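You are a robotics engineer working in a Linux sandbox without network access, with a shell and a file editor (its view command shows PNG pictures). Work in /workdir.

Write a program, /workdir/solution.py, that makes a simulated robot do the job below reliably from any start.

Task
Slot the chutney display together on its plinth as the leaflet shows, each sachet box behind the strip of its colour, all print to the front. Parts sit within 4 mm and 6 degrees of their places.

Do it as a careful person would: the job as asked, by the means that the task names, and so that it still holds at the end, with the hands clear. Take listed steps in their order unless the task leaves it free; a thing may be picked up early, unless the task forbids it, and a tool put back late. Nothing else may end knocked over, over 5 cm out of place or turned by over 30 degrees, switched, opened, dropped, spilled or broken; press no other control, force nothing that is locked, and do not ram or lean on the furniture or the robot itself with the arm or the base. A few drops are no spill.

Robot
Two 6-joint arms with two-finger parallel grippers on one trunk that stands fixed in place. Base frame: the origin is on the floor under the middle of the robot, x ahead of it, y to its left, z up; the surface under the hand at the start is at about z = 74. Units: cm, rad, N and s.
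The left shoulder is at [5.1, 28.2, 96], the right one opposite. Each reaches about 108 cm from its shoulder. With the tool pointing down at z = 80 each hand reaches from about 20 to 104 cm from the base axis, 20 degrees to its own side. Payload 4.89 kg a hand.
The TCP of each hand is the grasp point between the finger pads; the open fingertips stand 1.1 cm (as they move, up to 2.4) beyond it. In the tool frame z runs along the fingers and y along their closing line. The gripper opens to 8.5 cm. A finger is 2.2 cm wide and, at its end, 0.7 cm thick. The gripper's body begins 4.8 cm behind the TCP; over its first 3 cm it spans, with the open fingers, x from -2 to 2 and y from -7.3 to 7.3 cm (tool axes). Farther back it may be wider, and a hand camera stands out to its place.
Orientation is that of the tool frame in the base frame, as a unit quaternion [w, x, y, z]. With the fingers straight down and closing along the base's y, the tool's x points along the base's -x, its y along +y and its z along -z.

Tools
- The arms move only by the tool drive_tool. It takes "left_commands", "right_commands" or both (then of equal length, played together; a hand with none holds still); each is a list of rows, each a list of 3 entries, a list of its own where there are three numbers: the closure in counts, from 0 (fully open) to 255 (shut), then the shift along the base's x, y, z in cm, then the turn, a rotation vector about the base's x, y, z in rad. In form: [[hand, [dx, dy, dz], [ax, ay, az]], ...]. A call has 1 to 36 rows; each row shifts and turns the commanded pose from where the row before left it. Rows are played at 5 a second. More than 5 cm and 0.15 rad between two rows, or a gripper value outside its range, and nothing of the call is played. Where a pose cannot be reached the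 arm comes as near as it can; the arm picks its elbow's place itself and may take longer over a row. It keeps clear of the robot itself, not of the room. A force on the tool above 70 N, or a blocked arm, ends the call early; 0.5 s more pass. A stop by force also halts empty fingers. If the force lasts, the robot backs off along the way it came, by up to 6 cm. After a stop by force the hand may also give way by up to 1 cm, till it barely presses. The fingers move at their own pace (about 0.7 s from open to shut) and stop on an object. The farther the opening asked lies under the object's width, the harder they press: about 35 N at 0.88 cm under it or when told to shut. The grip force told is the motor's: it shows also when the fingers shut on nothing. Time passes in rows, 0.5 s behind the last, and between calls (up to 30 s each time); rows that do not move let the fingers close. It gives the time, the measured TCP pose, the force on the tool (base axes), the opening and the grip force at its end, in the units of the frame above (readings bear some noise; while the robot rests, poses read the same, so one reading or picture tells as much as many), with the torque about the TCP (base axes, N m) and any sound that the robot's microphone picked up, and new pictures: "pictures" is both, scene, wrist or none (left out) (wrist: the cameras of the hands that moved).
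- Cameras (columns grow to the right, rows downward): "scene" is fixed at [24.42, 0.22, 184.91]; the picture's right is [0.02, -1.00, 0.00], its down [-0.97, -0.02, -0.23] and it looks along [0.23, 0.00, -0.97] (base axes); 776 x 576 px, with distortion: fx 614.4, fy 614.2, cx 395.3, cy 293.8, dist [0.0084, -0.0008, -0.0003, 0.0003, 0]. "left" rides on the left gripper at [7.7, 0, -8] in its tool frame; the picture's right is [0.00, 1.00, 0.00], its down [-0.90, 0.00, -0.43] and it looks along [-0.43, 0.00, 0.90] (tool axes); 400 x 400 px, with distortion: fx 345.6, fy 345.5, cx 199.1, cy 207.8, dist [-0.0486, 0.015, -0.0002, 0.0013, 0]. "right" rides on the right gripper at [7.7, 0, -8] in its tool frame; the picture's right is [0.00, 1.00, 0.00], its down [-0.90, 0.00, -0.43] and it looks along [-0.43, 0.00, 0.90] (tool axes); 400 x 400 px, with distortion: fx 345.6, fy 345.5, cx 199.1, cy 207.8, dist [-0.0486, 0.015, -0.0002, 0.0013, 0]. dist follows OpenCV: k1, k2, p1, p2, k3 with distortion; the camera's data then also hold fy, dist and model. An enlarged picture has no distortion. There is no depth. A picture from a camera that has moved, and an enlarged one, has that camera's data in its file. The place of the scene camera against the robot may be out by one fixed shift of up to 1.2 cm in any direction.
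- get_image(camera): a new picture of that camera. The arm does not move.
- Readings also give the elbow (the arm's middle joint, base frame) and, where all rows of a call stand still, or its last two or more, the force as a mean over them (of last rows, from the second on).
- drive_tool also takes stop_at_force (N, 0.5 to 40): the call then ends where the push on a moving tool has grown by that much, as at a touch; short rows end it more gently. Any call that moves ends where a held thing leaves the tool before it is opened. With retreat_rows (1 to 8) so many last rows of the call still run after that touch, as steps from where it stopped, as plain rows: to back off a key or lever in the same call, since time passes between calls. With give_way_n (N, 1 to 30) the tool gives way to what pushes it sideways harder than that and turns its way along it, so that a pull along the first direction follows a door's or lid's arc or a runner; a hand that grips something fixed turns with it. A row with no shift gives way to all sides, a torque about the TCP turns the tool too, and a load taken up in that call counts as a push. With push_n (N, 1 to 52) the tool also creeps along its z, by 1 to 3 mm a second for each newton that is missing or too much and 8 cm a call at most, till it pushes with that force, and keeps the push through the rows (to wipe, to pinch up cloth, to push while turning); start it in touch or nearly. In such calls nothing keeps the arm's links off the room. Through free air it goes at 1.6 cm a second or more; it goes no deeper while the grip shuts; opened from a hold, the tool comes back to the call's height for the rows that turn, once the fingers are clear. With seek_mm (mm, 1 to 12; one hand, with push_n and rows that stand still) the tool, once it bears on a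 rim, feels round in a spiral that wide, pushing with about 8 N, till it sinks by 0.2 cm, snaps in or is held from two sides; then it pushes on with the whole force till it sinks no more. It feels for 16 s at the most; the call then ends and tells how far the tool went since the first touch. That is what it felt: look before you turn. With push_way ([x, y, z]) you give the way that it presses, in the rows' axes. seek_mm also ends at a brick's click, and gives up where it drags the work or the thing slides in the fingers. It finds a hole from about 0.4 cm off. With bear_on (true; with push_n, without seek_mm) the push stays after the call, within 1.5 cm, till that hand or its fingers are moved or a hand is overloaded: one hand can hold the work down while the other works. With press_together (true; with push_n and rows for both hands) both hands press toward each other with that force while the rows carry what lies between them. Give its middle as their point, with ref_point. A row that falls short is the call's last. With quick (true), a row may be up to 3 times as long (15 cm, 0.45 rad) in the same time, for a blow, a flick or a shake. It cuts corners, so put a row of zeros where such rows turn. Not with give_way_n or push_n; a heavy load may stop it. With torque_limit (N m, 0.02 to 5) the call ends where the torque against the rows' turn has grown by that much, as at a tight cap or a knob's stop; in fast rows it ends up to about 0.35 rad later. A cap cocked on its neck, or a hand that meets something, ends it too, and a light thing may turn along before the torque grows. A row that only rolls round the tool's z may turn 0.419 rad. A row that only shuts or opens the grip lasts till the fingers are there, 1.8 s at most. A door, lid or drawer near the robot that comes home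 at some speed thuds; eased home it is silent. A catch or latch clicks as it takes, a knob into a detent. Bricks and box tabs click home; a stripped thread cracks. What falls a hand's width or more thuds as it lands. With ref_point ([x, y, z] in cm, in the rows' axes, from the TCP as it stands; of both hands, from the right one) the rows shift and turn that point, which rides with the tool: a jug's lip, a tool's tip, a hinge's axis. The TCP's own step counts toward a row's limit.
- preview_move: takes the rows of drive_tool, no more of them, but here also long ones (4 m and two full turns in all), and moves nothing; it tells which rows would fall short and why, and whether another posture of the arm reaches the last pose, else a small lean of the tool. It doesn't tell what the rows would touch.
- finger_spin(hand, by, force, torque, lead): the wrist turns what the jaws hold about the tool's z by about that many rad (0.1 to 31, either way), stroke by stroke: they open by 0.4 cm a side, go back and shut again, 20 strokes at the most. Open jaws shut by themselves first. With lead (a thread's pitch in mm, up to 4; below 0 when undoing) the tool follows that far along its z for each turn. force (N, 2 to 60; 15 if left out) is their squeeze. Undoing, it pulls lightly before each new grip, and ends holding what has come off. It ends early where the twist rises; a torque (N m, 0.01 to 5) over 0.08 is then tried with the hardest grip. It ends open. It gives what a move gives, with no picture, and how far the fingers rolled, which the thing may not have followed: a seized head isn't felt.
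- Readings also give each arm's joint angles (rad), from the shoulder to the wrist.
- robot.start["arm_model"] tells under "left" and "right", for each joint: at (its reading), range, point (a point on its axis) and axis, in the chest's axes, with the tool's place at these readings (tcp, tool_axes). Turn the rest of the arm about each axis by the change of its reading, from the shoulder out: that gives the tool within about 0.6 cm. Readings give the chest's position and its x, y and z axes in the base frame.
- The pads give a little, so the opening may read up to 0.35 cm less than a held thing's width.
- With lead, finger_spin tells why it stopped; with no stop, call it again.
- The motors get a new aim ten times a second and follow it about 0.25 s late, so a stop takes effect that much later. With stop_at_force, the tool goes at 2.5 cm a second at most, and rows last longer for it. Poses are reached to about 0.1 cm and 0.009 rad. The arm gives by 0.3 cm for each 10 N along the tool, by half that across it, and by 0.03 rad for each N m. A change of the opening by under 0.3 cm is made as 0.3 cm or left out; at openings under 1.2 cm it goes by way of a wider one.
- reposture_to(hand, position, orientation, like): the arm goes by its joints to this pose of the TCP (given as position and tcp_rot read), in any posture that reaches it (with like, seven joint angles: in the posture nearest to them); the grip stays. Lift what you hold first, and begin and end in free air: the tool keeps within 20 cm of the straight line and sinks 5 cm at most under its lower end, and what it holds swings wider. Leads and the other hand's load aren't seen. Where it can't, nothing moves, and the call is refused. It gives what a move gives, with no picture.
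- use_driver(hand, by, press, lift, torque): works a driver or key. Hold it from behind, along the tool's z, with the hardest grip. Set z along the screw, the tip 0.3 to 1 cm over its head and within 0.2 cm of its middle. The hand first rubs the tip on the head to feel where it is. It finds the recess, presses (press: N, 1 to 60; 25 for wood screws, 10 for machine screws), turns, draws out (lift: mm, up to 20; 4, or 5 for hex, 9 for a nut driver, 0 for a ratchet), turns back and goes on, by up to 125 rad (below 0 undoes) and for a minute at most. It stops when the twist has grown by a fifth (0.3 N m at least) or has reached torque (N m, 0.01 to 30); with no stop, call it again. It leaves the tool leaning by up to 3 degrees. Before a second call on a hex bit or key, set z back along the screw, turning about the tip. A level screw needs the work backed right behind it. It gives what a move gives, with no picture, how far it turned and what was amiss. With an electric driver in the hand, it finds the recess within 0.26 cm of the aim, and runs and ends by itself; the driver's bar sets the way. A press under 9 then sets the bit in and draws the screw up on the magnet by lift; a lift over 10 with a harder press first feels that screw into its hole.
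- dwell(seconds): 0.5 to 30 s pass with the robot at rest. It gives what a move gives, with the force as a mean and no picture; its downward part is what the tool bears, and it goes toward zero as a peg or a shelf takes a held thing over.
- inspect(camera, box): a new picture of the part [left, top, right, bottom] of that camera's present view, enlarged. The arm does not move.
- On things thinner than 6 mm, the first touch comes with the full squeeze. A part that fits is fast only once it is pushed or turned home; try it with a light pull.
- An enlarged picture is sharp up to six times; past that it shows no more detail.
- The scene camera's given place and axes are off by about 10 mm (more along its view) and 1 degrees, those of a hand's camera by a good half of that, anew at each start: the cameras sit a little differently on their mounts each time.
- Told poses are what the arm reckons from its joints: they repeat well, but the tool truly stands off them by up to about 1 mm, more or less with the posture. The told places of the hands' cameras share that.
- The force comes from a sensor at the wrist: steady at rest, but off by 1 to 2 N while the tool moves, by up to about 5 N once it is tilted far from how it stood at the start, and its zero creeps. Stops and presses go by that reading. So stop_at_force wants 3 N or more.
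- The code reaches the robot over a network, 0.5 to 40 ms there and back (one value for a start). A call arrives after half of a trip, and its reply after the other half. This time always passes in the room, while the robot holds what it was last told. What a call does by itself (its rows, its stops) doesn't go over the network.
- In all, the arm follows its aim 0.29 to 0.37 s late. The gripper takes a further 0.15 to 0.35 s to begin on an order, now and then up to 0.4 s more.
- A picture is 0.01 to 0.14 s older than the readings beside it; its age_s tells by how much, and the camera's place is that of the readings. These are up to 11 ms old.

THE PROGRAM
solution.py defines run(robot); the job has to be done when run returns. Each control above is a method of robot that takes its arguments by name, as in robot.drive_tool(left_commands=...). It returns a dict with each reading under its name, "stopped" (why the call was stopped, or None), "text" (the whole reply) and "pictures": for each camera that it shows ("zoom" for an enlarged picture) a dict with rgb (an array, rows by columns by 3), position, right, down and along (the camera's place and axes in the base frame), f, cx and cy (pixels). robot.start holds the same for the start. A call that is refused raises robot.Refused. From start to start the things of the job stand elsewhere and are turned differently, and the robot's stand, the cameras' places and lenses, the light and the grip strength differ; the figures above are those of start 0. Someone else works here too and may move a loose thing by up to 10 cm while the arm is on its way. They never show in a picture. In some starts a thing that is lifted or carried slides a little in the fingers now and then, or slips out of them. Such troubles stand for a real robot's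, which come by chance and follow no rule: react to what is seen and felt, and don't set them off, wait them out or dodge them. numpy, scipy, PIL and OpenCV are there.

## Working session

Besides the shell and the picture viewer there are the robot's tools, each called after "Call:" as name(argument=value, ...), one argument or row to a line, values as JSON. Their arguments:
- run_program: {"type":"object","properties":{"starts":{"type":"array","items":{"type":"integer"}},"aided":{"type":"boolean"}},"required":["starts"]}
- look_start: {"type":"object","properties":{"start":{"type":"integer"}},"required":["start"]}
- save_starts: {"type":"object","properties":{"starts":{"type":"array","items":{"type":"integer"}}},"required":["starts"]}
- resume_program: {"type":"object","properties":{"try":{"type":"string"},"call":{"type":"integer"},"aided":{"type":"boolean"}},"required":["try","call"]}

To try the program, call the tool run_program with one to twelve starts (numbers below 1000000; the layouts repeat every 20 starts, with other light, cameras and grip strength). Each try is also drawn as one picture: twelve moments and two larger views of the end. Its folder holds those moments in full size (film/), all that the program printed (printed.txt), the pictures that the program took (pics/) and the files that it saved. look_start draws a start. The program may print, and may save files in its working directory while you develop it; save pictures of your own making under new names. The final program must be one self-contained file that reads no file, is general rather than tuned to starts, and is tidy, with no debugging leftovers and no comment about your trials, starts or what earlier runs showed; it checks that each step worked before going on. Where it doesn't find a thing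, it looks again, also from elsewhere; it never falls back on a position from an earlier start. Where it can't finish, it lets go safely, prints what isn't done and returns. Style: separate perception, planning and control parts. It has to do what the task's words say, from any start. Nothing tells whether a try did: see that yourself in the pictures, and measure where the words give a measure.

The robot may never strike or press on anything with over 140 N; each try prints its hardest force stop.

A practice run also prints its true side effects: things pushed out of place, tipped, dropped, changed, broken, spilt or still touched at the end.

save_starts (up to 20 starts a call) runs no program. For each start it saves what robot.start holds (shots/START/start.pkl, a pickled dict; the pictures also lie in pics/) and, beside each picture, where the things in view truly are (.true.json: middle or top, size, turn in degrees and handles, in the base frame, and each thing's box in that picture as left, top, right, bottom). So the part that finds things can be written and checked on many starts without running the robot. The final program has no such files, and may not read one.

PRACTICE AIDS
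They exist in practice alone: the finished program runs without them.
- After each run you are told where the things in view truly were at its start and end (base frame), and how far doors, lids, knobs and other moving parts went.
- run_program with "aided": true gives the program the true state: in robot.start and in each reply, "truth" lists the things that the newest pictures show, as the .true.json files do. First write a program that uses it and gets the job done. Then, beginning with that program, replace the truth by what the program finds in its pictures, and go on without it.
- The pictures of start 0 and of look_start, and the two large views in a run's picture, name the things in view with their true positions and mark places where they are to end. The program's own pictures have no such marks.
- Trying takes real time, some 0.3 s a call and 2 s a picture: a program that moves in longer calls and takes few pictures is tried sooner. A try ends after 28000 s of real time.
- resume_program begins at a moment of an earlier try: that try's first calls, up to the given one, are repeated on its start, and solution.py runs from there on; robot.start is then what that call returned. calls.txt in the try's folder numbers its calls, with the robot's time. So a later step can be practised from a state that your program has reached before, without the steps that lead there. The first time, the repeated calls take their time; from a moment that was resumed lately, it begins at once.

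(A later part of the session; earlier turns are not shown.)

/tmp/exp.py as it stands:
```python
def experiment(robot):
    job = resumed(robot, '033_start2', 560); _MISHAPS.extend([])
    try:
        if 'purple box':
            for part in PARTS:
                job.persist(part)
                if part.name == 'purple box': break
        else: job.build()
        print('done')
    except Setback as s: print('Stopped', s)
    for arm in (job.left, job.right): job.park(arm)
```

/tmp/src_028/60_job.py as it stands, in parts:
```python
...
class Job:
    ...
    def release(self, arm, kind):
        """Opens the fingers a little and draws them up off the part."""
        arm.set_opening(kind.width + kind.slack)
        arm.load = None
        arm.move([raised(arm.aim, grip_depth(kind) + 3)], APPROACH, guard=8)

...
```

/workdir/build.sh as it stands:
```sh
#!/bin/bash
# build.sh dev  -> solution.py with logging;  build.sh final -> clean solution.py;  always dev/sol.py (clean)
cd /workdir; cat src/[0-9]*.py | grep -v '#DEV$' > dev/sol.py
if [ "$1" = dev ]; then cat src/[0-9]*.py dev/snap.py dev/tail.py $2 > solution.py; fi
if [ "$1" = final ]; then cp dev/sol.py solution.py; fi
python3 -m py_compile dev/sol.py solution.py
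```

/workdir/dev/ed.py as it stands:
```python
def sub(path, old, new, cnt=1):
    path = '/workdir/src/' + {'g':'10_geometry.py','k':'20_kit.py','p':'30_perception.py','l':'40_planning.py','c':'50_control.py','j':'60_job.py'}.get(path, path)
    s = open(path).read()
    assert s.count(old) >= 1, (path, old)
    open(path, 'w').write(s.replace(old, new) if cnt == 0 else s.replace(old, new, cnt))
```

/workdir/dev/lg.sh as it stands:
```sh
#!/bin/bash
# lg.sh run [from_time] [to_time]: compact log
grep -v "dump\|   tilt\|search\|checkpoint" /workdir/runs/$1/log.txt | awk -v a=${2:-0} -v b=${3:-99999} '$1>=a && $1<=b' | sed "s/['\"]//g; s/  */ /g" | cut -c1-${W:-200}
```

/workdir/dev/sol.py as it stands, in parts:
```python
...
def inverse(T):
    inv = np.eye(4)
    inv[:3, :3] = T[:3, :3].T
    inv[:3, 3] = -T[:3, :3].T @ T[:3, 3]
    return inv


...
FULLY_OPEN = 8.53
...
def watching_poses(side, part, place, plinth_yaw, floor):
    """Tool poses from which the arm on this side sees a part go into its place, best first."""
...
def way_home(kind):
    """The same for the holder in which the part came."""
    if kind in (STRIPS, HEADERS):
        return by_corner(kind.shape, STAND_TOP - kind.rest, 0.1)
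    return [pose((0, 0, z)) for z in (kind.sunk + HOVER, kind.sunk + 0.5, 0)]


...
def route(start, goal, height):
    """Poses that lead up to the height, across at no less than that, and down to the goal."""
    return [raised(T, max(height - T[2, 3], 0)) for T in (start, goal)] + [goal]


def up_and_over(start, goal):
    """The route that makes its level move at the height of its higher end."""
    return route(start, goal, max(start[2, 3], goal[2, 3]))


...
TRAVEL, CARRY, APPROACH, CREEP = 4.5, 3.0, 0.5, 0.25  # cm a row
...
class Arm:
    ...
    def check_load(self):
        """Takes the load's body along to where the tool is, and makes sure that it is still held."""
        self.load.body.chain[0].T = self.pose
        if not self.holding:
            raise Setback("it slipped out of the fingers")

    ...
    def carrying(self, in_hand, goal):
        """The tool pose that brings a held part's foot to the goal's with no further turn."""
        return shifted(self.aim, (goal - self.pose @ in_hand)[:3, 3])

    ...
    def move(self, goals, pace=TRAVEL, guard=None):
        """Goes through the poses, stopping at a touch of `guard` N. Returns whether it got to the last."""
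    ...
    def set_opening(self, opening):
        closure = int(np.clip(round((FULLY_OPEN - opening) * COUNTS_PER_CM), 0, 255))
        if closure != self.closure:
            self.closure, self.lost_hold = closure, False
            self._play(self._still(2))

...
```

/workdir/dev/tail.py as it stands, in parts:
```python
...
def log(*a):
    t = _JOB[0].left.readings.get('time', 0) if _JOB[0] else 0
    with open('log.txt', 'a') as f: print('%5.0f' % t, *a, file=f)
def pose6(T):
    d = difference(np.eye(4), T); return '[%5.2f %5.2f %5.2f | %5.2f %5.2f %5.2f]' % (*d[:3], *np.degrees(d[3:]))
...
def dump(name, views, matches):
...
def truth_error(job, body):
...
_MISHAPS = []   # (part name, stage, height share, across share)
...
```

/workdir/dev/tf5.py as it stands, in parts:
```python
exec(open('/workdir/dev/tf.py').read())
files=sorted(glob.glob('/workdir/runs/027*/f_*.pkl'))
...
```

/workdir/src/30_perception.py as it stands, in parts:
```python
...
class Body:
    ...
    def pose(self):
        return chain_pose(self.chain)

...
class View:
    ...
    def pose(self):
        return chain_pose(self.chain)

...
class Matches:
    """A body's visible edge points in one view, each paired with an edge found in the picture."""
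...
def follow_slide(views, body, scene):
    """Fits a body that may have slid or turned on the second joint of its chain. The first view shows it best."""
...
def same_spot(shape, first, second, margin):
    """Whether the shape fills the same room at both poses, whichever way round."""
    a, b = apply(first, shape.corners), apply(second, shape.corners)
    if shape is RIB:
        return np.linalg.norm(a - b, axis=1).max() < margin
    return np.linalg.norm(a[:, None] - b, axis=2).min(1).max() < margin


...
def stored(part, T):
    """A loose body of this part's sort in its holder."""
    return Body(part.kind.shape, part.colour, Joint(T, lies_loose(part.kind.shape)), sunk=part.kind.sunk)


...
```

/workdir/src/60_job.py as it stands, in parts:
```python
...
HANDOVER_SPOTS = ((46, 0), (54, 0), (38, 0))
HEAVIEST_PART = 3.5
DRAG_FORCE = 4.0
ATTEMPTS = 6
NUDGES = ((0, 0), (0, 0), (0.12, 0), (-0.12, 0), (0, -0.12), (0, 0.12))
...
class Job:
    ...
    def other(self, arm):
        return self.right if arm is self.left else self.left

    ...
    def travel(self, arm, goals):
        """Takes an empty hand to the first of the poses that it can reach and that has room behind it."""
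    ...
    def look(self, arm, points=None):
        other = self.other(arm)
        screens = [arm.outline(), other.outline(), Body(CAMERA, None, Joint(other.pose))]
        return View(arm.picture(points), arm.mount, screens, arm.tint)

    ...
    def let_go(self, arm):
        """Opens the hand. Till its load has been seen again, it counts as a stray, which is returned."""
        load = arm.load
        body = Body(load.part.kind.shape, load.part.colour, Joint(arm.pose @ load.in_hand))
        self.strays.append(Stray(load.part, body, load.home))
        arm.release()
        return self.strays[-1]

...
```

```bash
cd /workdir && sed -n 400,800p src/60_job.py
```

```text
                arm.move([raised(start, -1)], CREEP, guard=3)
                log("touch", arm.pose[:3, 3] - start[:3, 3], arm.force)  #DEV
                arm.rub((end - start)[:3, 3], DRAG_FORCE)
                log("dragged", arm.pose[:3, 3] - start[:3, 3], arm.force)  #DEV
                arm.move([raised(arm.aim, 6)], APPROACH)
                return
        raise Setback("it lies where it cannot be gripped")

    def rescue(self, part, stray):
        """Takes up a stray part. Returns the arm that then holds it from above."""
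        for _ in range(3):
            for arm in (self.left, self.right):
                self.park(arm)
            plan = self.rescue_plan(stray, stray.body)
            if plan:
                break
            self.drag(stray)
            self.seek(stray)
            if not stray.views:
                raise Setback("it was not found again")
        else:
            raise Setback("it could not be slid to where it can be gripped")
        (arm, grasp), body = plan, stray.body
        self.tried.append(grasp)
        arm.set_opening(grasp.opening)
        self.descend(arm, body.pose @ grasp.ready)
        for view in stray.views:
            view.chain[0].loosen(OTHER_VIEW_PLAY)
        near = self.look(arm)
        matches = fit(stray.views + [near], [body], self.site(body).obstacles, (6, 4, 3, 2))
        dump("rescue", [near], matches); log("   support %.2f/%d" % support(matches, body, view=near), truth_error(self, body))  #DEV
        if coverage(near, body, self.scene, body.shape.coat) < 0.5:
            raise Setback("it was no longer where it had been seen")
        self.close_in(arm, body, grasp)
        unloaded = arm.force
        arm.grip(part, grasp, stray.home)
        self.strays.remove(stray)
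        self.lift(arm, unloaded)
        return arm if fit_to_set(grasp, self.place_of(part)) else self.hand_over(arm)

    def meeting(self, giver, taker):
        """The grasp by which the one hand takes the other's load, and the load's pose for that."""
        load = giver.load
        kind, tool = load.part.kind, inverse(load.in_hand)
        plans = plan_handovers(kind, load.grasp, tool, self.place_of(load.part), giver.side)
        for (grasp, T), spot in itertools.product(plans[:8], HANDOVER_SPOTS):
            goal = shifted(T, (*spot, self.floor + 1 - min(apply(T, kind.shape.corners)[:, 2].min(), -6)))
            if (giver.can_reach(up_and_over(giver.aim, goal @ tool))
                    and taker.can_reach([backed(goal @ grasp.ready, 6), goal @ grasp.grip])):
                return grasp, goal
        raise Setback("it could not be passed to the other hand")

    def hand_over(self, giver):
        """Passes the load to the other hand, which takes it by its top. Returns that arm."""
        load, taker = giver.load, self.other(giver)
        self.park(taker)
        grasp, goal = self.meeting(giver, taker)
        log("handover", grasp.tips, goal[:3, 3], np.degrees(tool_angles(goal @ grasp.grip)), np.degrees(tool_angles(goal @ inverse(load.in_hand))))  #DEV
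        self.carry(giver, goal)
        taker.set_opening(grasp.opening)
        taker.go([backed(goal @ grasp.ready, distance) for distance in (12, 6)])
        giver.check_load()
        own, other = self.look(giver), self.look(taker)
        follow_slide([other, own], load.body, self.scene)
        seen = Body(load.body.shape, load.body.colour, Joint(load.body.pose, HANDOVER_PLAY))
        matches = fit([other], [seen], self.scene, (10, 7, 5, 3, 2))
        dump("handover", [own, other], matches + [Matches(own, load.body, [], 2)]); log("   slide", pose6(load.body.chain[1].T), "seen", pose6(inverse(load.body.pose) @ seen.pose), "%.2f/%d" % support(matches, seen), truth_error(self, seen))  #DEV
        way = [seen.pose @ grasp.ready, seen.pose @ grasp.grip]
        if support(matches, seen)[0] > 0.5 and taker.move(way, APPROACH, guard=6):
            taker.grip(load.part, grasp, load.home)
            if taker.holding:
                giver.release(farther=12)
                self.park(giver)
                taker.check_load()
                return taker
            taker.release()
        taker.go([backed(taker.aim, 10)])
        self.park(taker)
        raise Setback("the other hand did not get hold of it")

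    # ---- Carrying and putting back ----

    def carry(self, arm, goal):
        """Brings the arm's load over everything to this pose."""
        tool = goal @ inverse(arm.load.in_hand)
        corners = swept(apply(arm.load.in_hand, arm.load.body.shape.corners), arm.aim, tool)
        top = highest_near(arm.aim[:3, 3], tool[:3, 3], np.linalg.norm(corners[:, :2], axis=1).max() + 3, self.scene)
        lowest = min(corners[:, 2].min(), swept(hand_points(0), arm.aim, tool)[:, 2].min())
        far = np.linalg.norm((tool - arm.aim)[:2, 3]) > 2 or np.linalg.norm(difference(arm.aim, tool)[3:]) > 0.15
        path = route(arm.aim, tool, max(top + 2.5, self.table + 22) - lowest) if far else up_and_over(arm.aim, tool)
        mishap(self, arm, "carry", path)  #DEV
        arrived = arm.move(path[:2], CARRY)
        arm.check_load()
        if not arrived:
            raise OutOfReach("it could not be carried there")
        arm.move([tool], APPROACH, guard=6)
        arm.check_load()

    def let_go(self, arm):
        """Opens the hand. Till its load has been seen again, it counts as a stray, which is returned."""
        load = arm.load
        body = Body(load.part.kind.shape, load.part.colour, Joint(arm.pose @ load.in_hand))
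        self.strays.append(Stray(load.part, body, load.home))
        arm.release()
        return self.strays[-1]

    def put_down(self, arm, spots):
        """Sets the load into its holder at the first of these poses near by that takes it."""
        load, kind = arm.load, arm.load.part.kind
        for spot, aside in itertools.product(spots, (0, 0.15, -0.15)):
            hover, near, *way = (spot @ pose((0, aside, 0)) @ stage for stage in way_home(kind))
            arm.move(up_and_over(arm.aim, hover @ inverse(load.in_hand)), APPROACH, guard=20)
            arm.check_load()
            tool = inverse(hover) @ arm.carrying(load.in_hand, hover)
            arm.move([T @ tool for T in [near] + way], CREEP, guard=kind.push)
            log("put down", aside, "%.2f" % (arm.pose - way[-1] @ tool)[2, 3], arm.force)  #DEV
            arm.check_load()
            if (arm.pose - way[-1] @ tool)[2, 3] < 0.6:
                arm.release()
                self.loose.append(stored(load.part, spot))
                return
        self.let_go(arm)

    def put_back(self, arm):
        """Takes the load back to its holder or, if it is held any way, to where it lay."""
        load = arm.load
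        arm.check_load()
        if fit_to_set(load.grasp, load.home):
            self.carry(arm, raised(load.home, load.part.kind.sunk + 3))
            self.put_down(arm, [load.home])
        else:
            self.carry(arm, raised(load.origin, 2))

    def make_way(self, arm, strip):
        """Moves the header one slot away from a strip in the stand if it leaves the hand no room there."""
        header = next(part for part in PARTS if part.kind is HEADERS)
        for body in [body for body in filter(header.looks_like, self.scene) if crowds(body, strip)]:
            if body in self.loose:
                self.pick(arm, header, body)
                mishap(self, arm, "carry", [raised(arm.aim, 2)] * 2)  #DEV
            else:
                arm = self.rescue(header, next(stray for stray in self.strays if stray.body is body))
                self.carry(arm, raised(arm.load.home, 5))
            home = arm.load.home
            away = home[:3, 1] * np.sign(home[:3, 1] @ (home[:3, 3] - strip.centre))
            self.put_down(arm, [shifted(home, STAND_PITCH * away), home])
            if not self.loose_like(header):
                raise Setback("the header did not go into another slot of the stand")

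    # ---- Setting down ----

    def posts(self, arm, part):
        return watching_poses(arm.side, part, self.place_of(part), yaw_of(self.plinth.pose), self.floor)

    def watch(self, arm, part, skip=0):
        """Sends the free arm to where it sees the part's place, leaving out the first few such posts."""
        arm.set_opening(FULLY_OPEN)
        self.travel(arm, self.posts(arm, part)[skip:])

    def measure(self, arm, part, body):
        """Fits the display and a body by its place to both cameras' views. Returns whether the body is borne out.

        Where it is not, the other arm looks again from elsewhere.
        """
        watcher, plinth, joint = self.other(arm), self.plinth.chain[0], body.chain[1]
        expected = plinth.T, joint.T
        display_seen = False
        for skip in range(3):
            if skip:
                self.watch(watcher, part, skip)
            views = [self.look(watcher, np.vstack([body.corners, self.plinth.corners])), self.look(arm)]
            for view, play in zip(views, (OTHER_VIEW_PLAY, OWN_VIEW_PLAY)):
                view.chain[0].loosen(play)
            plinth.loosen(PLINTH_PLAY)
            keep("measure", views, body, self.display, self.scene, _TRUTH)  #DEV
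            matches = fit_with_display(views, body, self.display, self.scene)
            dump("measure", views, matches); log("   support", ["%.2f/%d" % support(matches, b, view=v) for b in (body, self.plinth) for v in views], "slip", pose6(inverse(joint.prior) @ joint.T), "plinth", pose6(inverse(plinth.prior) @ plinth.T), "view", pose6(inverse(views[0].chain[0].prior) @ views[0].chain[0].T)[:22])  #DEV
            log("   display %.2f" % support(matches, *self.display, view=views[0])[0], "cover %.2f" % coverage(views[0], body, self.scene), truth_error(self, body), "print", body.shape.print_area and print_share(views[0], body, self.scene))  #DEV
            if support(matches, *self.display, view=views[0])[0] > 0.55:
                display_seen = True
                if confirmed(views[:1], matches, body, self.scene):
                    return True
            plinth.T, joint.T = expected
            log("NOTE not borne out")  #DEV
        if not display_seen:
            raise PlinthMoved("the plinth was no longer where it had been")
        return False

    def measure_load(self, arm):
        arm.check_load()
        if not self.measure(arm, arm.load.part, arm.load.body):
            raise Setback("it could not be made out in the hand")

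    def line_up(self, arm, nudge):
        """Corrects the load's pose till it hovers over its place. Returns the tool's poses for the way in."""
        part, body = arm.load.part, arm.load.body
        for _ in range(5):
            self.measure_load(arm)
            way = [self.place_of(part) @ pose((*nudge, 0)) @ stage for stage in way_in(part.kind)]
            hover = way[0]
            miss = difference(hover, body.pose)
            log("line up", part.name, pose6(inverse(hover) @ body.pose), "ribs", self.rib_offsets(part)[:, 0] if part.kind not in (RIBS, FLAGS) else "")  #DEV
            tool = hover @ inverse(arm.load.in_hand)
            arm.move(up_and_over(arm.aim, tool), APPROACH, guard=6)
            if np.linalg.norm(miss[:3]) < 0.5 and np.linalg.norm(miss[3:]) < 0.025:
                tool = arm.carrying(arm.load.in_hand, hover)
                return [stage @ inverse(hover) @ tool for stage in way]
        raise Setback("it could not be lined up with its place")

    def seat(self, arm):
        """Lowers the load into its place, trying again where it catches."""
        part, body = arm.load.part, arm.load.body
        kind = part.kind
        for nudge in NUDGES:
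            hover, near, *way = self.line_up(arm, nudge)
            level = way[-1][2, 3] + 0.4
            if arm.move([hover, near], APPROACH, guard=6):
                arm.move(way, CREEP, guard=kind.push)
                log("lowered", part.name, "%.2f" % (arm.pose[2, 3] - level + 0.3), arm.readings[f"{arm.name}_contact_force"], arm.readings[f"{arm.name}_wrist_torque"])  #DEV
                if kind in (HEADERS, FLAGS) and arm.pose[2, 3] > level and arm.holding:
                    arm.feel_in(kind.push)
            arm.check_load()
            if arm.pose[2, 3] < level and self.measure(arm, part, body):
                log("seated?", pose6(inverse(self.place_of(part)) @ body.pose))  #DEV
                if sits(body, self.place_of(part)):
                    return
            log("NOTE again")  #DEV
            arm.move([raised(arm.aim, hover[2, 3] - arm.aim[2, 3])], APPROACH, guard=25)
        raise Setback("it would not go into its place")

    def standing(self, part):
        """A body for the part as it stands on its own, about at its place."""
        play = SEATED_PLAY[FLAGS] if part.kind is FLAGS else UNSEATED_PLAY
        return Body(part.kind.shape, part.colour, self.plinth.chain[0], Joint(part.place, play))

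    def settle_flag(self, arm):
        """Leans the seated flag lightly on a side wall of its hole, and does so again if it then tips farther."""
        load = arm.load
        for chances in (2, 1, 0):
            goal = self.place_of(load.part) @ pose((0, -0.1, 0), (-0.005, 0.016, 0))
            arm.move([raised(arm.aim, 0.3), raised(goal, 0.4) @ inverse(arm.load.in_hand)], CREEP, guard=6)
            arm.move([arm.carrying(arm.load.in_hand, goal)], CREEP, guard=4)
            log("stood up", pose6(inverse(self.place_of(arm.load.part)) @ arm.pose @ arm.load.in_hand), arm.force, arm.readings[f"{arm.name}_wrist_torque"])  #DEV
            arm.set_opening(FLAGS.width + FLAGS.slack)
            arm.wait(4)
            flag = self.standing(load.part)
            seen = self.measure(arm, load.part, flag)
            log("free", seen, pose6(inverse(self.place_of(load.part)) @ flag.pose))  #DEV
            if not (chances and seen) or lean_of(flag.pose) < np.radians(1.9):
                return
            arm.move([flag.pose @ load.grasp.grip], CREEP, guard=4)
            arm.grip(load.part, load.grasp, load.home)
            self.measure_load(arm)

    def accept(self, arm, stray):
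        """Adds a part to the display if it sits in its place on its own. Returns whether it does."""
        part, body = stray.part, self.standing(stray.part)
        seen = self.measure(arm, part, body)
        log("PLACED", part.name, seen, pose6(inverse(self.place_of(part)) @ body.pose))  #DEV
        if not seen or not sits(body, self.place_of(part)):
            return False
        body.chain[1].spread = np.array(SEATED_PLAY[part.kind])
        self.placed[part], self.homes[part] = body, stray.home
        self.strays.remove(stray)
        return True

    def review(self):
        """Looks the display over from both sides. Parts that have left their places count as strays."""
        corners = np.vstack([body.corners for body in self.display])
        views = []
        for arm in (self.left, self.right):
            self.watch(arm, PARTS[-3])
            views.append(self.look(arm, corners))
            views[-1].chain[0].loosen(OTHER_VIEW_PLAY)
        self.plinth.chain[0].loosen(PLINTH_PLAY)
        matches = fit(views, self.display, self.scene, (7, 5, 3, 2))
        dump("review", views, matches)  #DEV
        for part, body in list(self.placed.items()):
            log("   review", part.name, "%.2f/%d" % support(matches, body), pose6(inverse(self.place_of(part)) @ body.pose), sits(body, self.place_of(part)))  #DEV
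            in_place = support(matches, body)[0] > 0.5 and sits(body, self.place_of(part))
            if part.kind not in (RIBS, TREADS) and not in_place:
                del self.placed[part]
                self.strays.append(Stray(part, Body(body.shape, body.colour, Joint(body.pose)), self.homes[part]))

    # ---- The whole ----

    def take(self, part, swap_arms):
        """Takes a part of this sort, a stray one before any other. Returns the arm that holds it."""
        for stray in self.strays:
            if stray.views and part.looks_like(stray.body):
                return self.rescue(part, stray)
        body = self.choose(part)
        arm, watcher = self.arms_for(body.centre)[::-1 if swap_arms else 1]
        if part.kind is STRIPS:
            self.make_way(arm, body)
        if np.linalg.norm(self.posts(watcher, part)[0][:2, 3] - body.centre[:2]) > 36:
            self.watch(watcher, part)
        self.pick(arm, part, body)
        return arm

    def install(self, part, swap_arms):
        checkpoint(self, part.name)  #DEV
        for stray in list(self.strays):
            if not stray.views or part.looks_like(stray.body):
                self.seek(stray)
        if part in self.placed:
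            return
        arm = self.take(part, swap_arms)
        self.carry(arm, self.place_of(part) @ way_in(part.kind)[0])
        self.watch(self.other(arm), part)
        self.seat(arm)
        if part.kind is FLAGS:
            self.settle_flag(arm)
        if not self.accept(arm, self.let_go(arm)):
            raise Setback("it did not sit in its place after letting go")

    def recover(self):
        """Leaves both hands empty and clear of the work. What cannot be put back is lowered till it touches."""
        for arm in (self.left, self.right):
            if not arm.load and arm.aim[2, 3] < self.floor - 2:
                arm.move([backed(arm.aim, 6)], APPROACH, guard=8)
            if arm.load:
                with contextlib.suppress(Setback):
                    self.put_back(arm)
            if arm.load and arm.holding:
                arm.move([raised(arm.aim, self.table - arm.load.body.corners[:, 2].min())], APPROACH, guard=4)
            if arm.load:
                self.let_go(arm)

    def persist(self, part):
        """Installs the part, starting afresh after each setback."""
        self.setbacks, self.tried, swap_arms = 0, [], False
        while part not in self.placed:
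            try:
                self.install(part, swap_arms)
            except Setback as setback:
                log("SETBACK", part.name, setback)  #DEV
                trouble(self, part, setback)  #DEV
                self.setbacks += 1
                self.recover()
                if self.setbacks == ATTEMPTS:
                    raise Setback(f"the {part.name} failed, as {setback}")
                if isinstance(setback, PlinthMoved):
                    self.follow_plinth()
                swap_arms ^= isinstance(setback, OutOfReach)

    def take_stock(self):
        """Finds the plinth and the parts, and notes how far they spread."""
        self.set_up()
        self.survey()
        x, y, _ = np.vstack([body.corners for body in self.scene]).T
        self.sides, self.back = (y.min() - 3, y.max() + 3), max(self.back, x.max() + BEHIND_KIT)

    def build(self):
        """Installs all parts, and again those that a last look finds out of place."""
        for part in PARTS:
            self.persist(part)
        self.review()
        for part in PARTS:
            self.persist(part)


def run(robot):
    job = Job(robot)
    try:
        job.take_stock()
        job.build()
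        print("The display is built.")
    except Setback as setback:
        print(f"Stopped: {setback}.")
        print("Not in place:", ", ".join(part.name for part in PARTS if part not in job.placed))
    for arm in (job.left, job.right):
        with contextlib.suppress(Setback):
            job.park(arm)
```

```bash
cd /workdir && W=190 dev/lg.sh 031_start3 520 720 | grep -v tilt | head -90
```

```text
 520 lifted True [ 1. 0.2 -0.1] 0.49
 532 support [0.99/151, 1.00/55, 0.90/196, 0.67/30] slip [ 0.04 0.01 0.08 | 0.04 0.11 0.02] plinth [-0.01 0.13 -0.09 | 0.00 -0.01 0.04] view [-0.05 -0.09 0.04 | 
 532 line up orange strip [ 0.06 -0.09 -0.02 | -0.10 -0.04 -0.01] ribs [-0.02 -0.01 0. ]
 540 lowered orange strip -0.01 [-0.8, 0.2, 4.5] [0.07, 0.02, 0.02]
 540 support [0.97/106, 1.00/51, 0.87/178, 0.71/20] slip [ 0.02 0.02 0.09 | 0.05 0.30 0.02] plinth [-0.01 0.02 -0.02 | 0.00 -0.01 -0.02] view [-0.07 -0.09 0.06 | 
 540 seated? [ 0.04 0.03 0.00 | -0.04 0.07 0.01]
 545 support [0.99/136, 1.00/92, 0.86/180, 0.62/38] slip [ 0.05 0.00 0.02 | -0.09 0.05 -0.03] plinth [ 0.02 0.02 -0.01 | -0.00 -0.01 0.06] view [-0.12 -0.07 0.07 | 
 545 PLACED orange strip True [ 0.06 0.00 0.02 | -0.09 0.05 -0.03]
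 551 support [0.98/126/1.00, 0.98/65/1.00]
 551 print (0.2357142857142857, np.True_)
 557 support [0.98/125/1.00, 0.98/63/0.95, 1.00/66/1.00, 0.87/33/0.92]
 564 gripped 0.49 35.5 [ 1.1 -1. 0. ]
 566 lifted True [ 0. 0.1 -0.9] 0.49
 572 left stopped: stopped in row 9 (left hand): the force on the tool changed by as much [58.68, 33.12, 88.77] [0.7, -1.1, 1.4] 0.49
 572 put down 0 2.32 [ 0.7 -1.1 1.4]
 576 left stopped: stopped in row 8 (left hand): the force on the tool changed by as much [58.73, 32.98, 88.81] [-0.3, 0.6, 2.6] 0.49
 576 put down 0.15 2.36 [-0.3 0.6 2.6]
 580 left stopped: stopped in row 8 (left hand): the force on the tool changed by as much [58.47, 33.01, 88.79] [1.6, -0.7, 0.9] 0.49
 580 put down -0.15 2.34 [ 1.6 -0.7 0.9]
 585 left stopped: stopped in row 5 (left hand): the force on the tool changed by as much [53.58, 32.78, 89.81] [3.7, -0.4, 0.0] 0.53
 585 put down 0 3.36 [ 3.7 -0.4 0. ]
 588 left stopped: stopped in row 9 (left hand): the force on the tool changed by as much [54.02, 33.01, 88.76] [2.2, -1.3, 1.2] 0.53
 588 put down 0.15 2.31 [ 2.2 -1.3 1.2]
 592 left stopped: stopped in row 4 (left hand): the force on the tool changed by as much [53.41, 32.82, 89.76] [2.3, -0.9, 1.0] 0.49
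 592 put down -0.15 3.31 [ 2.3 -0.9 1. ]
 597 SETBACK green strip the header did not go into another slot of the stand
 597 at [(left, array([53.28, 33.06, 96.01]), 1.4), (right, array([ 32.98, -17. , 103.21]), 8.5)]
 613 stand [0.21 0.26 0.37 0.29 0.2 0.12 0.06]
 613 silhouettes [291.03 290.96 287.2 285.65 285.53 282.97]
 613 guess 0.93/493 cover 0.93 print 1.0 turned 0.0 [53.84 32.29 81.66] False
 613 guess 0.58/88 cover 0.85 print 1.0 turned 0.0 [53.85 32.17 81.73] True
 613 guess 0.93/493 cover 0.93 print -1.0 turned 3.1 [53.84 32.29 81.66] False
 613 guess 0.58/88 cover 0.85 print -1.0 turned 3.1 [53.85 32.17 81.73] True
 613 guess 0.65/199 cover 0.90 print -0.2 turned 3.1 [53.84 32.29 81.64] False
 613 guess 0.44/-69 cover 0.81 print -0.2 turned 3.1 [53.85 32.29 81.73] True
 613 guess 0.65/199 cover 0.90 print 0.2 turned 3.1 [53.84 32.29 81.64] False
 613 guess 0.45/-65 cover 0.81 print 0.2 turned 3.1 [53.84 32.29 81.73] True
 640 gripped 0.49 35.9 [ 0.3 -0.5 0. ]
 643 lifted True [ 0.1 0.1 -1.1] 0.49
 654 put down 0 0.14 [1.4 2. 2.5]
 669 support [0.00/0/0.00]
 687 SETBACK green strip it was no longer where it had been seen
 687 at [(left, array([ 56.01, 30.03, 113.78]), 8.5), (right, array([ 25.96, -4.99, 113.84]), 8.5)]
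 706 stand [0.25 0.38 0.47 0.55 0.45 0.34 0.27]
 706 silhouettes [100.62 100.13 99.38 99.04 98.34 97.81]
 706 guess 0.93/299 cover 0.96 print 1.0 turned 0.0 [43.65 32.54 77.48] False
 706 guess 0.93/301 cover 0.95 print 1.0 turned 0.0 [43.64 32.54 77.48] True
 706 guess 0.93/299 cover 0.96 print -1.0 turned 3.1 [43.65 32.54 77.48] False
 706 guess 0.93/301 cover 0.95 print -1.0 turned 3.1 [43.64 32.54 77.48] True
 706 guess 0.80/253 cover 0.98 print 0.3 turned 3.1 [43.62 32.53 77.47] False
 706 guess 0.79/246 cover 0.97 print 0.3 turned 3.1 [43.64 32.54 77.47] True
 706 guess 0.80/251 cover 0.98 print -0.3 turned 3.1 [43.62 32.53 77.47] False
 706 guess 0.80/250 cover 0.97 print -0.3 turned 3.1 [43.64 32.54 77.47] True
```

```bash
cd /workdir && cat dev/tail.py dev/exp_slips.py dev/lg.sh dev/sm.sh; ls runs/031_start3 | head -30
```

```text
# ---- dev only ----
import pickle, time, traceback
np.set_printoptions(precision=2, suppress=True, linewidth=200)
_LOG = []; _N = [0]; _JOB = [None]
def log(*a):
    t = _JOB[0].left.readings.get('time', 0) if _JOB[0] else 0
    with open('log.txt', 'a') as f: print('%5.0f' % t, *a, file=f)
def pose6(T):
    d = difference(np.eye(4), T); return '[%5.2f %5.2f %5.2f | %5.2f %5.2f %5.2f]' % (*d[:3], *np.degrees(d[3:]))
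def show(b):
    return '%s %s yaw %.1f tilt %.1f' % (b.colour, b.centre, np.degrees(yaw_of(b.pose)), np.degrees(np.arccos(min(1, b.pose[2, 2]))))
def dump(name, views, matches):
    ims = []
    for view in views:
        im = np.clip(view.image * min(2.0, 120 / view.image.mean()), 0, 255).astype(np.uint8)[:, :, ::-1]
        s = 1.6; im = cv2.resize(im, None, fx=s, fy=s, interpolation=cv2.INTER_CUBIC)
        for m in matches:
            if m.view is view and m.count:
                for p, o in zip(view.project(apply(m.body.pose, m.local)), m.found & (abs(m.misfit()) < 1.2)):
                    cv2.circle(im, tuple(np.round(((p + 0.5) * s - 0.5) * 4).astype(int).tolist()), 4, (255, 255, 0) if o else (255, 0, 255), -1, cv2.LINE_AA, 2)
        ims.append(im)
    _N[0] += 1; cv2.imwrite('d%03d.jpg' % _N[0], np.hstack(ims)); log('   dump', _N[0], name)
_TRUTH = {}
def truth_note(reply):
    t = reply.get('truth')
    if t:
        L = t.get('things', t) if isinstance(t, dict) else t
        for th in L:
            if isinstance(th, dict) and 'centre' in th: _TRUTH.setdefault(reply.get('time', 0), []).append(th)
        for k in sorted(_TRUTH)[:-2]: del _TRUTH[k]
    return reply
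def truth_error(job, body):
    L = [t for k in _TRUTH for t in _TRUTH[k]]
    if not L: return ''
    out = []
    for b in (body, job.plinth):
        t = min(L, key=lambda t: np.linalg.norm(np.array(t['centre']) - b.centre) + np.abs(np.array(t['size']) - (b.shape.upper - b.shape.lower)).sum())
        out.append((b.centre - t['centre'], (np.degrees(yaw_of(b.pose)) - t['yaw'] + 90) % 180 - 90, t.get('tilt')))
    R = job.plinth.pose[:3, :3].T
    return 'ERR rel %s yaw %.1f tilt %s plinth %s' % (R @ (out[0][0] - out[1][0]), out[0][1] - out[1][1], out[0][2], out[1][0])
class _Counter:
    def __init__(self, robot, n=0): self._r, self.n, self.start, self.Refused = robot, n, robot.start, robot.Refused
    def __getattr__(self, k):
        f = getattr(self._r, k)
        def call(**a):
            self.n += 1; return f(**a)
        return call
def checkpoint(job, tag):
    n = job.left.robot.n; freeze(job, 'c%04d.pkl' % n); log('   checkpoint', n, tag)
def keep(name, *things):
    freeze(things, 'm%03d.pkl' % (_N[0] + 1))
def trouble(job, part, setback):
    print('%.0f SETBACK' % job.left.readings['time'], part.name, setback)
    log('   at', [(a.name, a.pose[:3, 3], a.width) for a in (job.left, job.right)])
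    checkpoint(job, 'setback')
_MISHAPS = []   # (part name, stage, height share, across share)
def mishap(job, arm, stage, path=None):
    for m in _MISHAPS:
        if arm.load and m[0] == arm.load.part.name and m[1] == stage:
            _MISHAPS.remove(m)
            if path:
                goal = shifted(arm.aim, m[2] * (path[0] - arm.aim)[:3, 3])
                goals = [goal]
                if m[3]:
                    steps = steps_between(path[0], path[1], 1.0, 0.05); goals = [path[0], steps[int(m[3] * (len(steps) - 1))]]
                arm.move(goals, CARRY)
            arm.set_opening(arm.load.grasp.width + 0.9); arm.lost_hold = True; arm.wait(0.5)
            log('MISHAP', m, arm.pose[:3, 3]); arm.check_load()
_init = Job.__init__
def _init2(self, robot):
    _init(self, robot); _JOB[0] = self
Job.__init__ = _init2
_run = run
def run(robot):
    try: experiment(robot) if 'experiment' in globals() else _run(_Counter(robot))
    except SystemExit: pass
    except Exception: print(traceback.format_exc()[-900:])
def resumed(robot, run, n):
    job = thaw('/workdir/runs/%s/c%04d.pkl' % (run, n), _Counter(robot, n)); _JOB[0] = job
    for k, v in dict(stand=None, strays=[], homes={}, setbacks=0, tried=[]).items(): job.__dict__.setdefault(k, v)
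    if 'back' not in job.__dict__: job.sides = (job.extent[0][1] - 3, job.extent[1][1] + 3); job.back = max(job.plinth.centre[0] + 27, job.extent[1][0] + 10)
    job.left.readings.update({k: v for k, v in robot.start.items() if k != 'text'}); return job
def experiment(robot):
    job = Job(_Counter(robot))
    try:
        job.take_stock()
        rng = np.random.default_rng(int(abs(job.plinth.pose[0, 3]) * 1000))
        groups = [PARTS[:3], PARTS[3:6], PARTS[6:9], PARTS[9:12], PARTS[12:13], PARTS[13:]]
        for g in rng.choice(6, 3, replace=False, p=np.array([3, 2, 3, 2, 2, 1.5]) / 13.5):
            part = groups[g][rng.integers(len(groups[g]))]
            u = rng.random()
            _MISHAPS.append((part.name, 'lifted', 0, 0) if u < 0.15 else (part.name, 'carry', round(rng.uniform(0.1, 1), 2), 0) if u < 0.9 else (part.name, 'carry', 1, round(rng.uniform(0.05, 0.5), 2)))
        print(_MISHAPS)
        job.build(); print('built')
    except Setback as s: print('Stopped', s)
    for arm in (job.left, job.right): job.park(arm)
#!/bin/bash
# lg.sh run [from_time] [to_time]: compact log
grep -v "dump\|   tilt\|search\|checkpoint" /workdir/runs/$1/log.txt | awk -v a=${2:-0} -v b=${3:-99999} '$1>=a && $1<=b' | sed "s/['\"]//g; s/  */ /g" | cut -c1-${W:-200}
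#!/bin/bash
# sm.sh run: only the notable lines
for r in "$@"; do for d in /workdir/runs/$r*; do echo "== $(basename $d): placed $(grep -c PLACED $d/log.txt), end $(tail -1 $d/log.txt | cut -c1-5)"; grep "stopped\|SETB\|hypoth\|NOTE" $d/log.txt | sed "s/['\"]//g; s/  */ /g; s/stopped in row//; s/the force on the tool//" | cut -c1-${W:-130} | head -${N:-14}; done; done
c0071.pkl
c0100.pkl
c0130.pkl
c0149.pkl
c0151.pkl
c0194.pkl
c0223.pkl
c0242.pkl
c0244.pkl
c0291.pkl
c0322.pkl
c0351.pkl
c0379.pkl
c0442.pkl
c0483.pkl
c0513.pkl
c0529.pkl
c0531.pkl
c0574.pkl
c0604.pkl
c0623.pkl
c0625.pkl
c0653.pkl
c0655.pkl
c0697.pkl
c0731.pkl
calls.txt
d001.jpg
d002.jpg
d003.jpg
```

```bash
cd /workdir && awk '$1>=545 && $1<=690' runs/031_start3/log.txt | grep -v "tilt \[" | cut -c1-170 | grep "dump\|inspect\|grasp\|checkpoint\|LOCATED"; head -1 runs/031_start3/printed.txt; grep -n "" runs/031_start3/calls.txt | awk -F: '$1>=395 && $1<=410' | cut -c1-260
```

```text
  545    dump 42 measure
  545    checkpoint 351 green strip
  551    dump 43 refit
  551 inspect red [53.59 32.77 80.95] yaw -89.2 tilt 0.2 True 2 2
  557    dump 44 refit
  557 grasp red [53.61 32.77 80.95] yaw -89.2 tilt 0.1 opening 2.7 width 0.5 [0.  0.  9.7] True 1 [-89.22  -0.03   0.11]
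  597    checkpoint 379 setback
  597    checkpoint 379 green strip
  613 LOCATED header red [53.84 32.29 81.66] yaw -87.9 tilt 4.0 ERR rel [-0.03  0.03 -0.02] yaw 0.1 tilt 4 plinth [ 0.02 -0.05 -0.12]
  613    dump 45 relocate
  634    dump 46 rescue
  634 grasp red [53.8  32.28 81.67] yaw -87.9 tilt 4.0 opening 2.7 width 0.5 [0.  0.  9.7] True 1 [92.12 -4.   -0.3 ]
  669    dump 47 refit
  669 inspect green [48.61 32.71 77.46] yaw -89.2 tilt 0.3 False 0 1
  687    checkpoint 442 setback
  687    checkpoint 442 green strip
[('purple box', 'carry', 0.57, 0), ('middle tread', 'lifted', 0, 0), ('right rib', 'carry', 0.92, 0)]
395:395 612.8 s get_image
396:396 621.1 s drive_tool
397:397 624.0 s drive_tool
398:398 624.2 s preview_move
399:399 626.1 s drive_tool
400:400 630.0 s drive_tool
401:401 634.2 s drive_tool
402:402 634.2 s get_image
403:403 635.6 s drive_tool
404:404 639.1 s drive_tool
405:405 640.5 s drive_tool
406:406 643.0 s drive_tool
407:407 644.5 s drive_tool
408:408 645.7 s drive_tool
409:409 649.8 s drive_tool
410:410 654.5 s drive_tool
```

```bash
cd /workdir/runs/031_start3 && python3 -c "
import cv2,numpy as np
a=[cv2.imread('d%03d.jpg'%k) for k in (43,45,47)]
a=[cv2.resize(x,None,fx=400/x.shape[0],fy=400/x.shape[0]) for x in a]
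cv2.imwrite('/tmp/o.png',np.hstack(a))"; ls | grep -v "^[cdm][0-9]"; ls film; cat printed.txt | head
```

```text
calls.txt
film
film.png
log.txt
pics
printed.txt
solution.py
00_0s.png
01_41s.png
02_87s.png
03_130s.png
04_192s.png
05_276s.png
06_431s.png
07_601s.png
08_786s.png
09_920s.png
10_1083s.png
11_1248s.png
[('purple box', 'carry', 0.57, 0), ('middle tread', 'lifted', 0, 0), ('right rib', 'carry', 0.92, 0)]
212 SETBACK right rib it slipped out of the fingers
367 SETBACK middle tread it slipped out of the fingers
597 SETBACK green strip the header did not go into another slot of the stand
687 SETBACK green strip it was no longer where it had been seen
831 SETBACK orange box it slipped out of the fingers
991 SETBACK purple box it slipped out of the fingers
1050 SETBACK purple box it slipped out of the fingers
built
```

View /tmp/o.png

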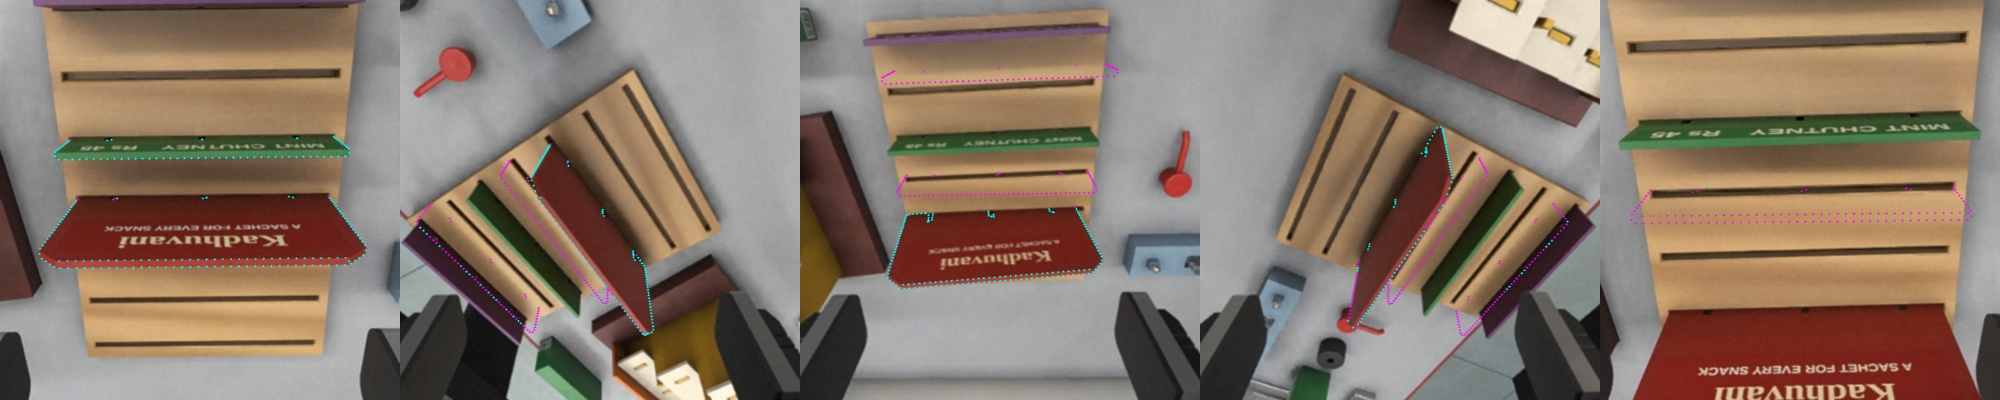

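```bash
cd /workdir && cat dev/ed.py && cat > /tmp/e10.py <<'EOF'
import sys; sys.path.insert(0,'/workdir/dev')
from ed import sub
sub('j', '''    def put_down(self, arm, spots):
        """Sets the load into its holder at the first of these poses near by that takes it."""
        load, kind = arm.load, arm.load.part.kind
        for spot, aside in itertools.product(spots, (0, 0.15, -0.15)):
            hover, near, *way = (spot @ pose((0, aside, 0)) @ stage for stage in way_home(kind))
            arm.move(up_and_over(arm.aim, hover @ inverse(load.in_hand)), APPROACH, guard=20)
            arm.check_load()
            tool = inverse(hover) @ arm.carrying(load.in_hand, hover)
            arm.move([T @ tool for T in [near] + way], CREEP, guard=kind.push)
            log("put down", aside, "%.2f" % (arm.pose - way[-1] @ tool)[2, 3], arm.force)  #DEV
            arm.check_load()
            if (arm.pose - way[-1] @ tool)[2, 3] < 0.6:
                arm.release()
                self.loose.append(stored(load.part, spot))
                return
        self.let_go(arm)
''', '''    def check_hold(self, arm):
        """Has the other arm look whether the load has slid in the fingers by more than its camera may be out."""
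        watcher, body = self.other(arm), arm.load.body
        joint, before, expected = body.chain[1], body.chain[1].T, body.pose
        watcher.set_opening(FULLY_OPEN)
        with contextlib.suppress(OutOfReach):
            self.travel(watcher, watching_poses(watcher.side, arm.load.part, expected, -np.pi / 2, self.floor))
            views = [self.look(watcher), self.look(arm)]  #DEV
            follow_slide(views, body, self.scene); dump("hold", views, [Matches(v, body, self.scene, 2) for v in views]); log("   hold", pose6(joint.T), truth_error(self, body))  #DEV
            if False:  #DEV
             follow_slide([self.look(watcher), self.look(arm)], body, self.scene)
        if same_spot(body.shape, expected, body.pose, 0.4):
            joint.T = before

    def put_down(self, arm, spots):
        """Sets the load into its holder at the first of these poses near by that takes it."""
        load, kind = arm.load, arm.load.part.kind
        for spot, aside in itertools.product(spots, (0, 0.15, -0.15)):
            hover, *way = (spot @ pose((0, aside, 0)) @ stage for stage in way_home(kind))
            tool = hover @ inverse(load.in_hand)
            arm.move(route(arm.aim, tool, tool[2, 3] + MOST_SLIDE), APPROACH, guard=20)
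            arm.check_load()
            tool = inverse(hover) @ arm.carrying(load.in_hand, hover)
            arm.move([T @ tool for T in way], CREEP, guard=kind.push)
            arm.check_load()
            log("put down", aside, pose6(inverse(spot) @ load.body.pose), arm.force)  #DEV
            if not same_spot(kind.shape, spot, load.body.pose, 0.7):
                self.check_hold(arm)
            if same_spot(kind.shape, spot, load.body.pose, 0.7):
                arm.release()
                self.loose.append(stored(load.part, spot))
                return
        self.let_go(arm)
''')
sub('j', '''HEAVIEST_PART = 3.5
''', '''HEAVIEST_PART = 3.5
MOST_SLIDE = 3.5      # of a part in the fingers
''')
EOF
python3 /tmp/e10.py && python3 - <<'EOF'
import re
p='/workdir/src/60_job.py'; s=open(p).read()
s=s.replace('''            views = [self.look(watcher), self.look(arm)]  #DEV
            follow_slide(views, body, self.scene); dump("hold", views, [Matches(v, body, self.scene, 2) for v in views]); log("   hold", pose6(joint.T), truth_error(self, body))  #DEV
            if False:  #DEV
             follow_slide([self.look(watcher), self.look(arm)], body, self.scene)
''','''            views = [self.look(watcher), self.look(arm)]
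            follow_slide(views, body, self.scene)
            dump("hold", views, [Matches(v, body, self.scene, 2) for v in views]); log("   hold", pose6(joint.T), truth_error(self, body))  #DEV
''')
open(p,'w').write(s)
EOF
cat dev/rs.sh; ./build.sh dev
```

```text
def sub(path, old, new, cnt=1):
    path = '/workdir/src/' + {'g':'10_geometry.py','k':'20_kit.py','p':'30_perception.py','l':'40_planning.py','c':'50_control.py','j':'60_job.py'}.get(path, path)
    s = open(path).read()
    assert s.count(old) >= 1, (path, old)
    open(path, 'w').write(s.replace(old, new) if cnt == 0 else s.replace(old, new, cnt))
#!/bin/bash
# rs.sh RUN N "mishaps" [last part name]
cat > /tmp/exp.py <<X
def experiment(robot):
    job = resumed(robot, '$1', $2); _MISHAPS.extend([$3])
    try:
        if '$4':
            for part in PARTS:
                job.persist(part)
                if part.name == '$4': break
        else: job.build()
        print('done')
    except Setback as s: print('Stopped', s)
    for arm in (job.left, job.right): job.park(arm)
X
/workdir/build.sh dev /tmp/exp.py
```

```bash
cd /workdir && python3 - <<'EOF'
p='/workdir/dev/tail.py'; s=open(p).read()
s=s.replace('''            _MISHAPS.remove(m)
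''','''            _MISHAPS.remove(m)
            if m[2] == 'slide':
                g = np.array(arm.load.grasp.tips); j = arm.load.body.chain[2]
                j.T = j.T @ pose(g + (m[3][0], 0, m[3][1]), (0, m[3][2], 0)) @ pose(-g); log('SLID', m); return
''')
open(p,'w').write(s)
EOF
dev/rs.sh 031_start3 351 "('header','carry','slide',(0.3,2.3,0.05))" "green strip"
```

```text
(no output)
```

Call:
resume_program(
  try="031_start3",
  call=351,
  aided=true,
)

```text
start 3: the program ran to its end; ended at 653 s after 61 calls; force stops 0; side effects: none; picture: runs/037_start3/film.png
truly, at the start (base frame, cm): display plinth middle [54.2, 2.4, 75.2], turned -82.0 degrees; stepped rib middle [58.6, 32.8, 84.0], turned -89.0 degrees; stepped rib middle [63.6, 32.9, 84.0], turned -89.0 degrees; stepped rib middle [68.6, 32.9, 84.0], turned -89.0 degrees; display tread middle [35.5, -29.0, 75.6], turned -92.0 degrees; orange front strip middle [43.6, 32.6, 77.6], turned -89.0 degrees; mango sachet box middle [61.1, -25.5, 76.8], turned -83.0 degrees; display tread middle [43.8, -29.3, 75.6], turned -92.0 degrees; green front strip middle [48.6, 32.7, 77.6], turned -89.0 degrees; mint sachet box middle [33.3, 7.1, 76.8], turned -87.0 degrees; display tread middle [52.1, -29.5, 75.6], turned -92.0 degrees; purple front strip middle [38.6, 32.6, 77.6], turned -89.0 degrees; date sachet box middle [66.7, -24.5, 76.8], turned -88.0 degrees; red header board middle [53.6, 32.8, 81.1], turned -89.0 degrees; star flag middle [62.2, -41.4, 85.2], turned -77.0 degrees; leaflet middle [79.7, -22.9, 87.3], turned -90.0 degrees
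truly, at the end (base frame, cm): display plinth middle [54.2, 2.4, 75.2], turned -82.0 degrees; stepped rib middle [53.1, 9.8, 83.9], turned 8.0 degrees; stepped rib middle [54.1, 2.4, 83.9], turned 8.0 degrees; stepped rib middle [55.2, -5.1, 83.9], turned 8.0 degrees; display tread middle [47.9, 1.5, 80.6], turned -82.0 degrees; orange front strip middle [45.3, 1.1, 79.8], turned -82.0 degrees; mango sachet box middle [61.1, -25.5, 76.8], turned -83.0 degrees; display tread middle [53.8, 2.3, 85.1], turned -82.0 degrees; green front strip middle [51.2, 1.9, 84.3], turned -82.0 degrees; mint sachet box middle [33.3, 7.1, 76.8], turned -87.0 degrees; display tread middle [59.7, 3.2, 89.6], turned 98.0 degrees; purple front strip middle [38.6, 32.8, 77.6], turned -89.0 degrees; date sachet box middle [66.7, -24.5, 76.8], turned -88.0 degrees; red header board middle [58.6, 33.0, 81.1], turned -89.0 degrees; star flag middle [62.2, -41.4, 85.2], turned -77.0 degrees; coriander sauce bottle middle [46.2, -54.2, 84.2], turned -55.0 degrees
done
```

```bash
cd /workdir && W=170 dev/lg.sh 037_start3 560 620; ./build.sh dev
```

```text
 564 gripped 0.49 36.0 [ 0.2 -0.7 0. ]
 566 lifted True [-0.3 0. -0.9] 0.49
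 566 SLID (header, carry, slide, (0.3, 2.3, 0.05))
 571 left stopped: stopped in row 22 (left hand): the force on the tool changed by as muc [58.66, 33.21, 88.89] [1.2, -0.8, 1.1] 0.49
 572 left stopped: stopped in row 4 (left hand): the force on the tool changed by as much [58.66, 33.22, 88.89] [1.4, -0.5, 0.1] 0.49
 572 put down 0 [ 0.24 0.06 4.65 | 0.05 -1.92 -0.05] [ 1.4 -0.5 0.1]
 575 hypotheses [0.4 0.82 0.83 0.82 0.82 0.82]
 575 hold [ 0.32 0.04 3.81 | 0.40 -1.96 0.12] ERR rel [ 0.05 -0.04 0.13] yaw -0.5 tilt 4 plinth [ 0.02 -0.05 -0.12]
 583 left stopped: stopped in row 12 (left hand): the force on the tool changed by as muc [58.69, 33.3, 89.73] [0.8, 0.2, 0.3] 0.49
 583 put down 0.15 [ 0.06 0.25 1.68 | 0.47 -2.10 -0.10] [0.8 0.2 0.3]
 584 hold [ 0.35 0.01 3.81 | 0.45 -0.84 0.43] ERR rel [ 0.06 -0.04 0.15] yaw -0.7 tilt 1 plinth [ 0.02 -0.05 -0.12]
 594 put down -0.15 [-0.02 -0.05 0.20 | 0.16 -0.48 0.07] [0.5 2.6 6.6]
 608 support [0.98/106/1.00]
 608 inspect green [48.61 33. 77.47] yaw -88.8 tilt 0.5 True 1 1
 608 print (0.29444444444444445, np.True_)
 615 support [0.98/105/1.00, 1.00/49/1.00]
 615 grasp green [48.64 33. 77.48] yaw -88.8 tilt 0.6 opening 2.7 width 0.5 [0. 0. 4.55] True 1 [-88.78 -0.02 -0.62]
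 620 gripped 0.49 35.7 [ 0.9 -0.2 0. ]
```

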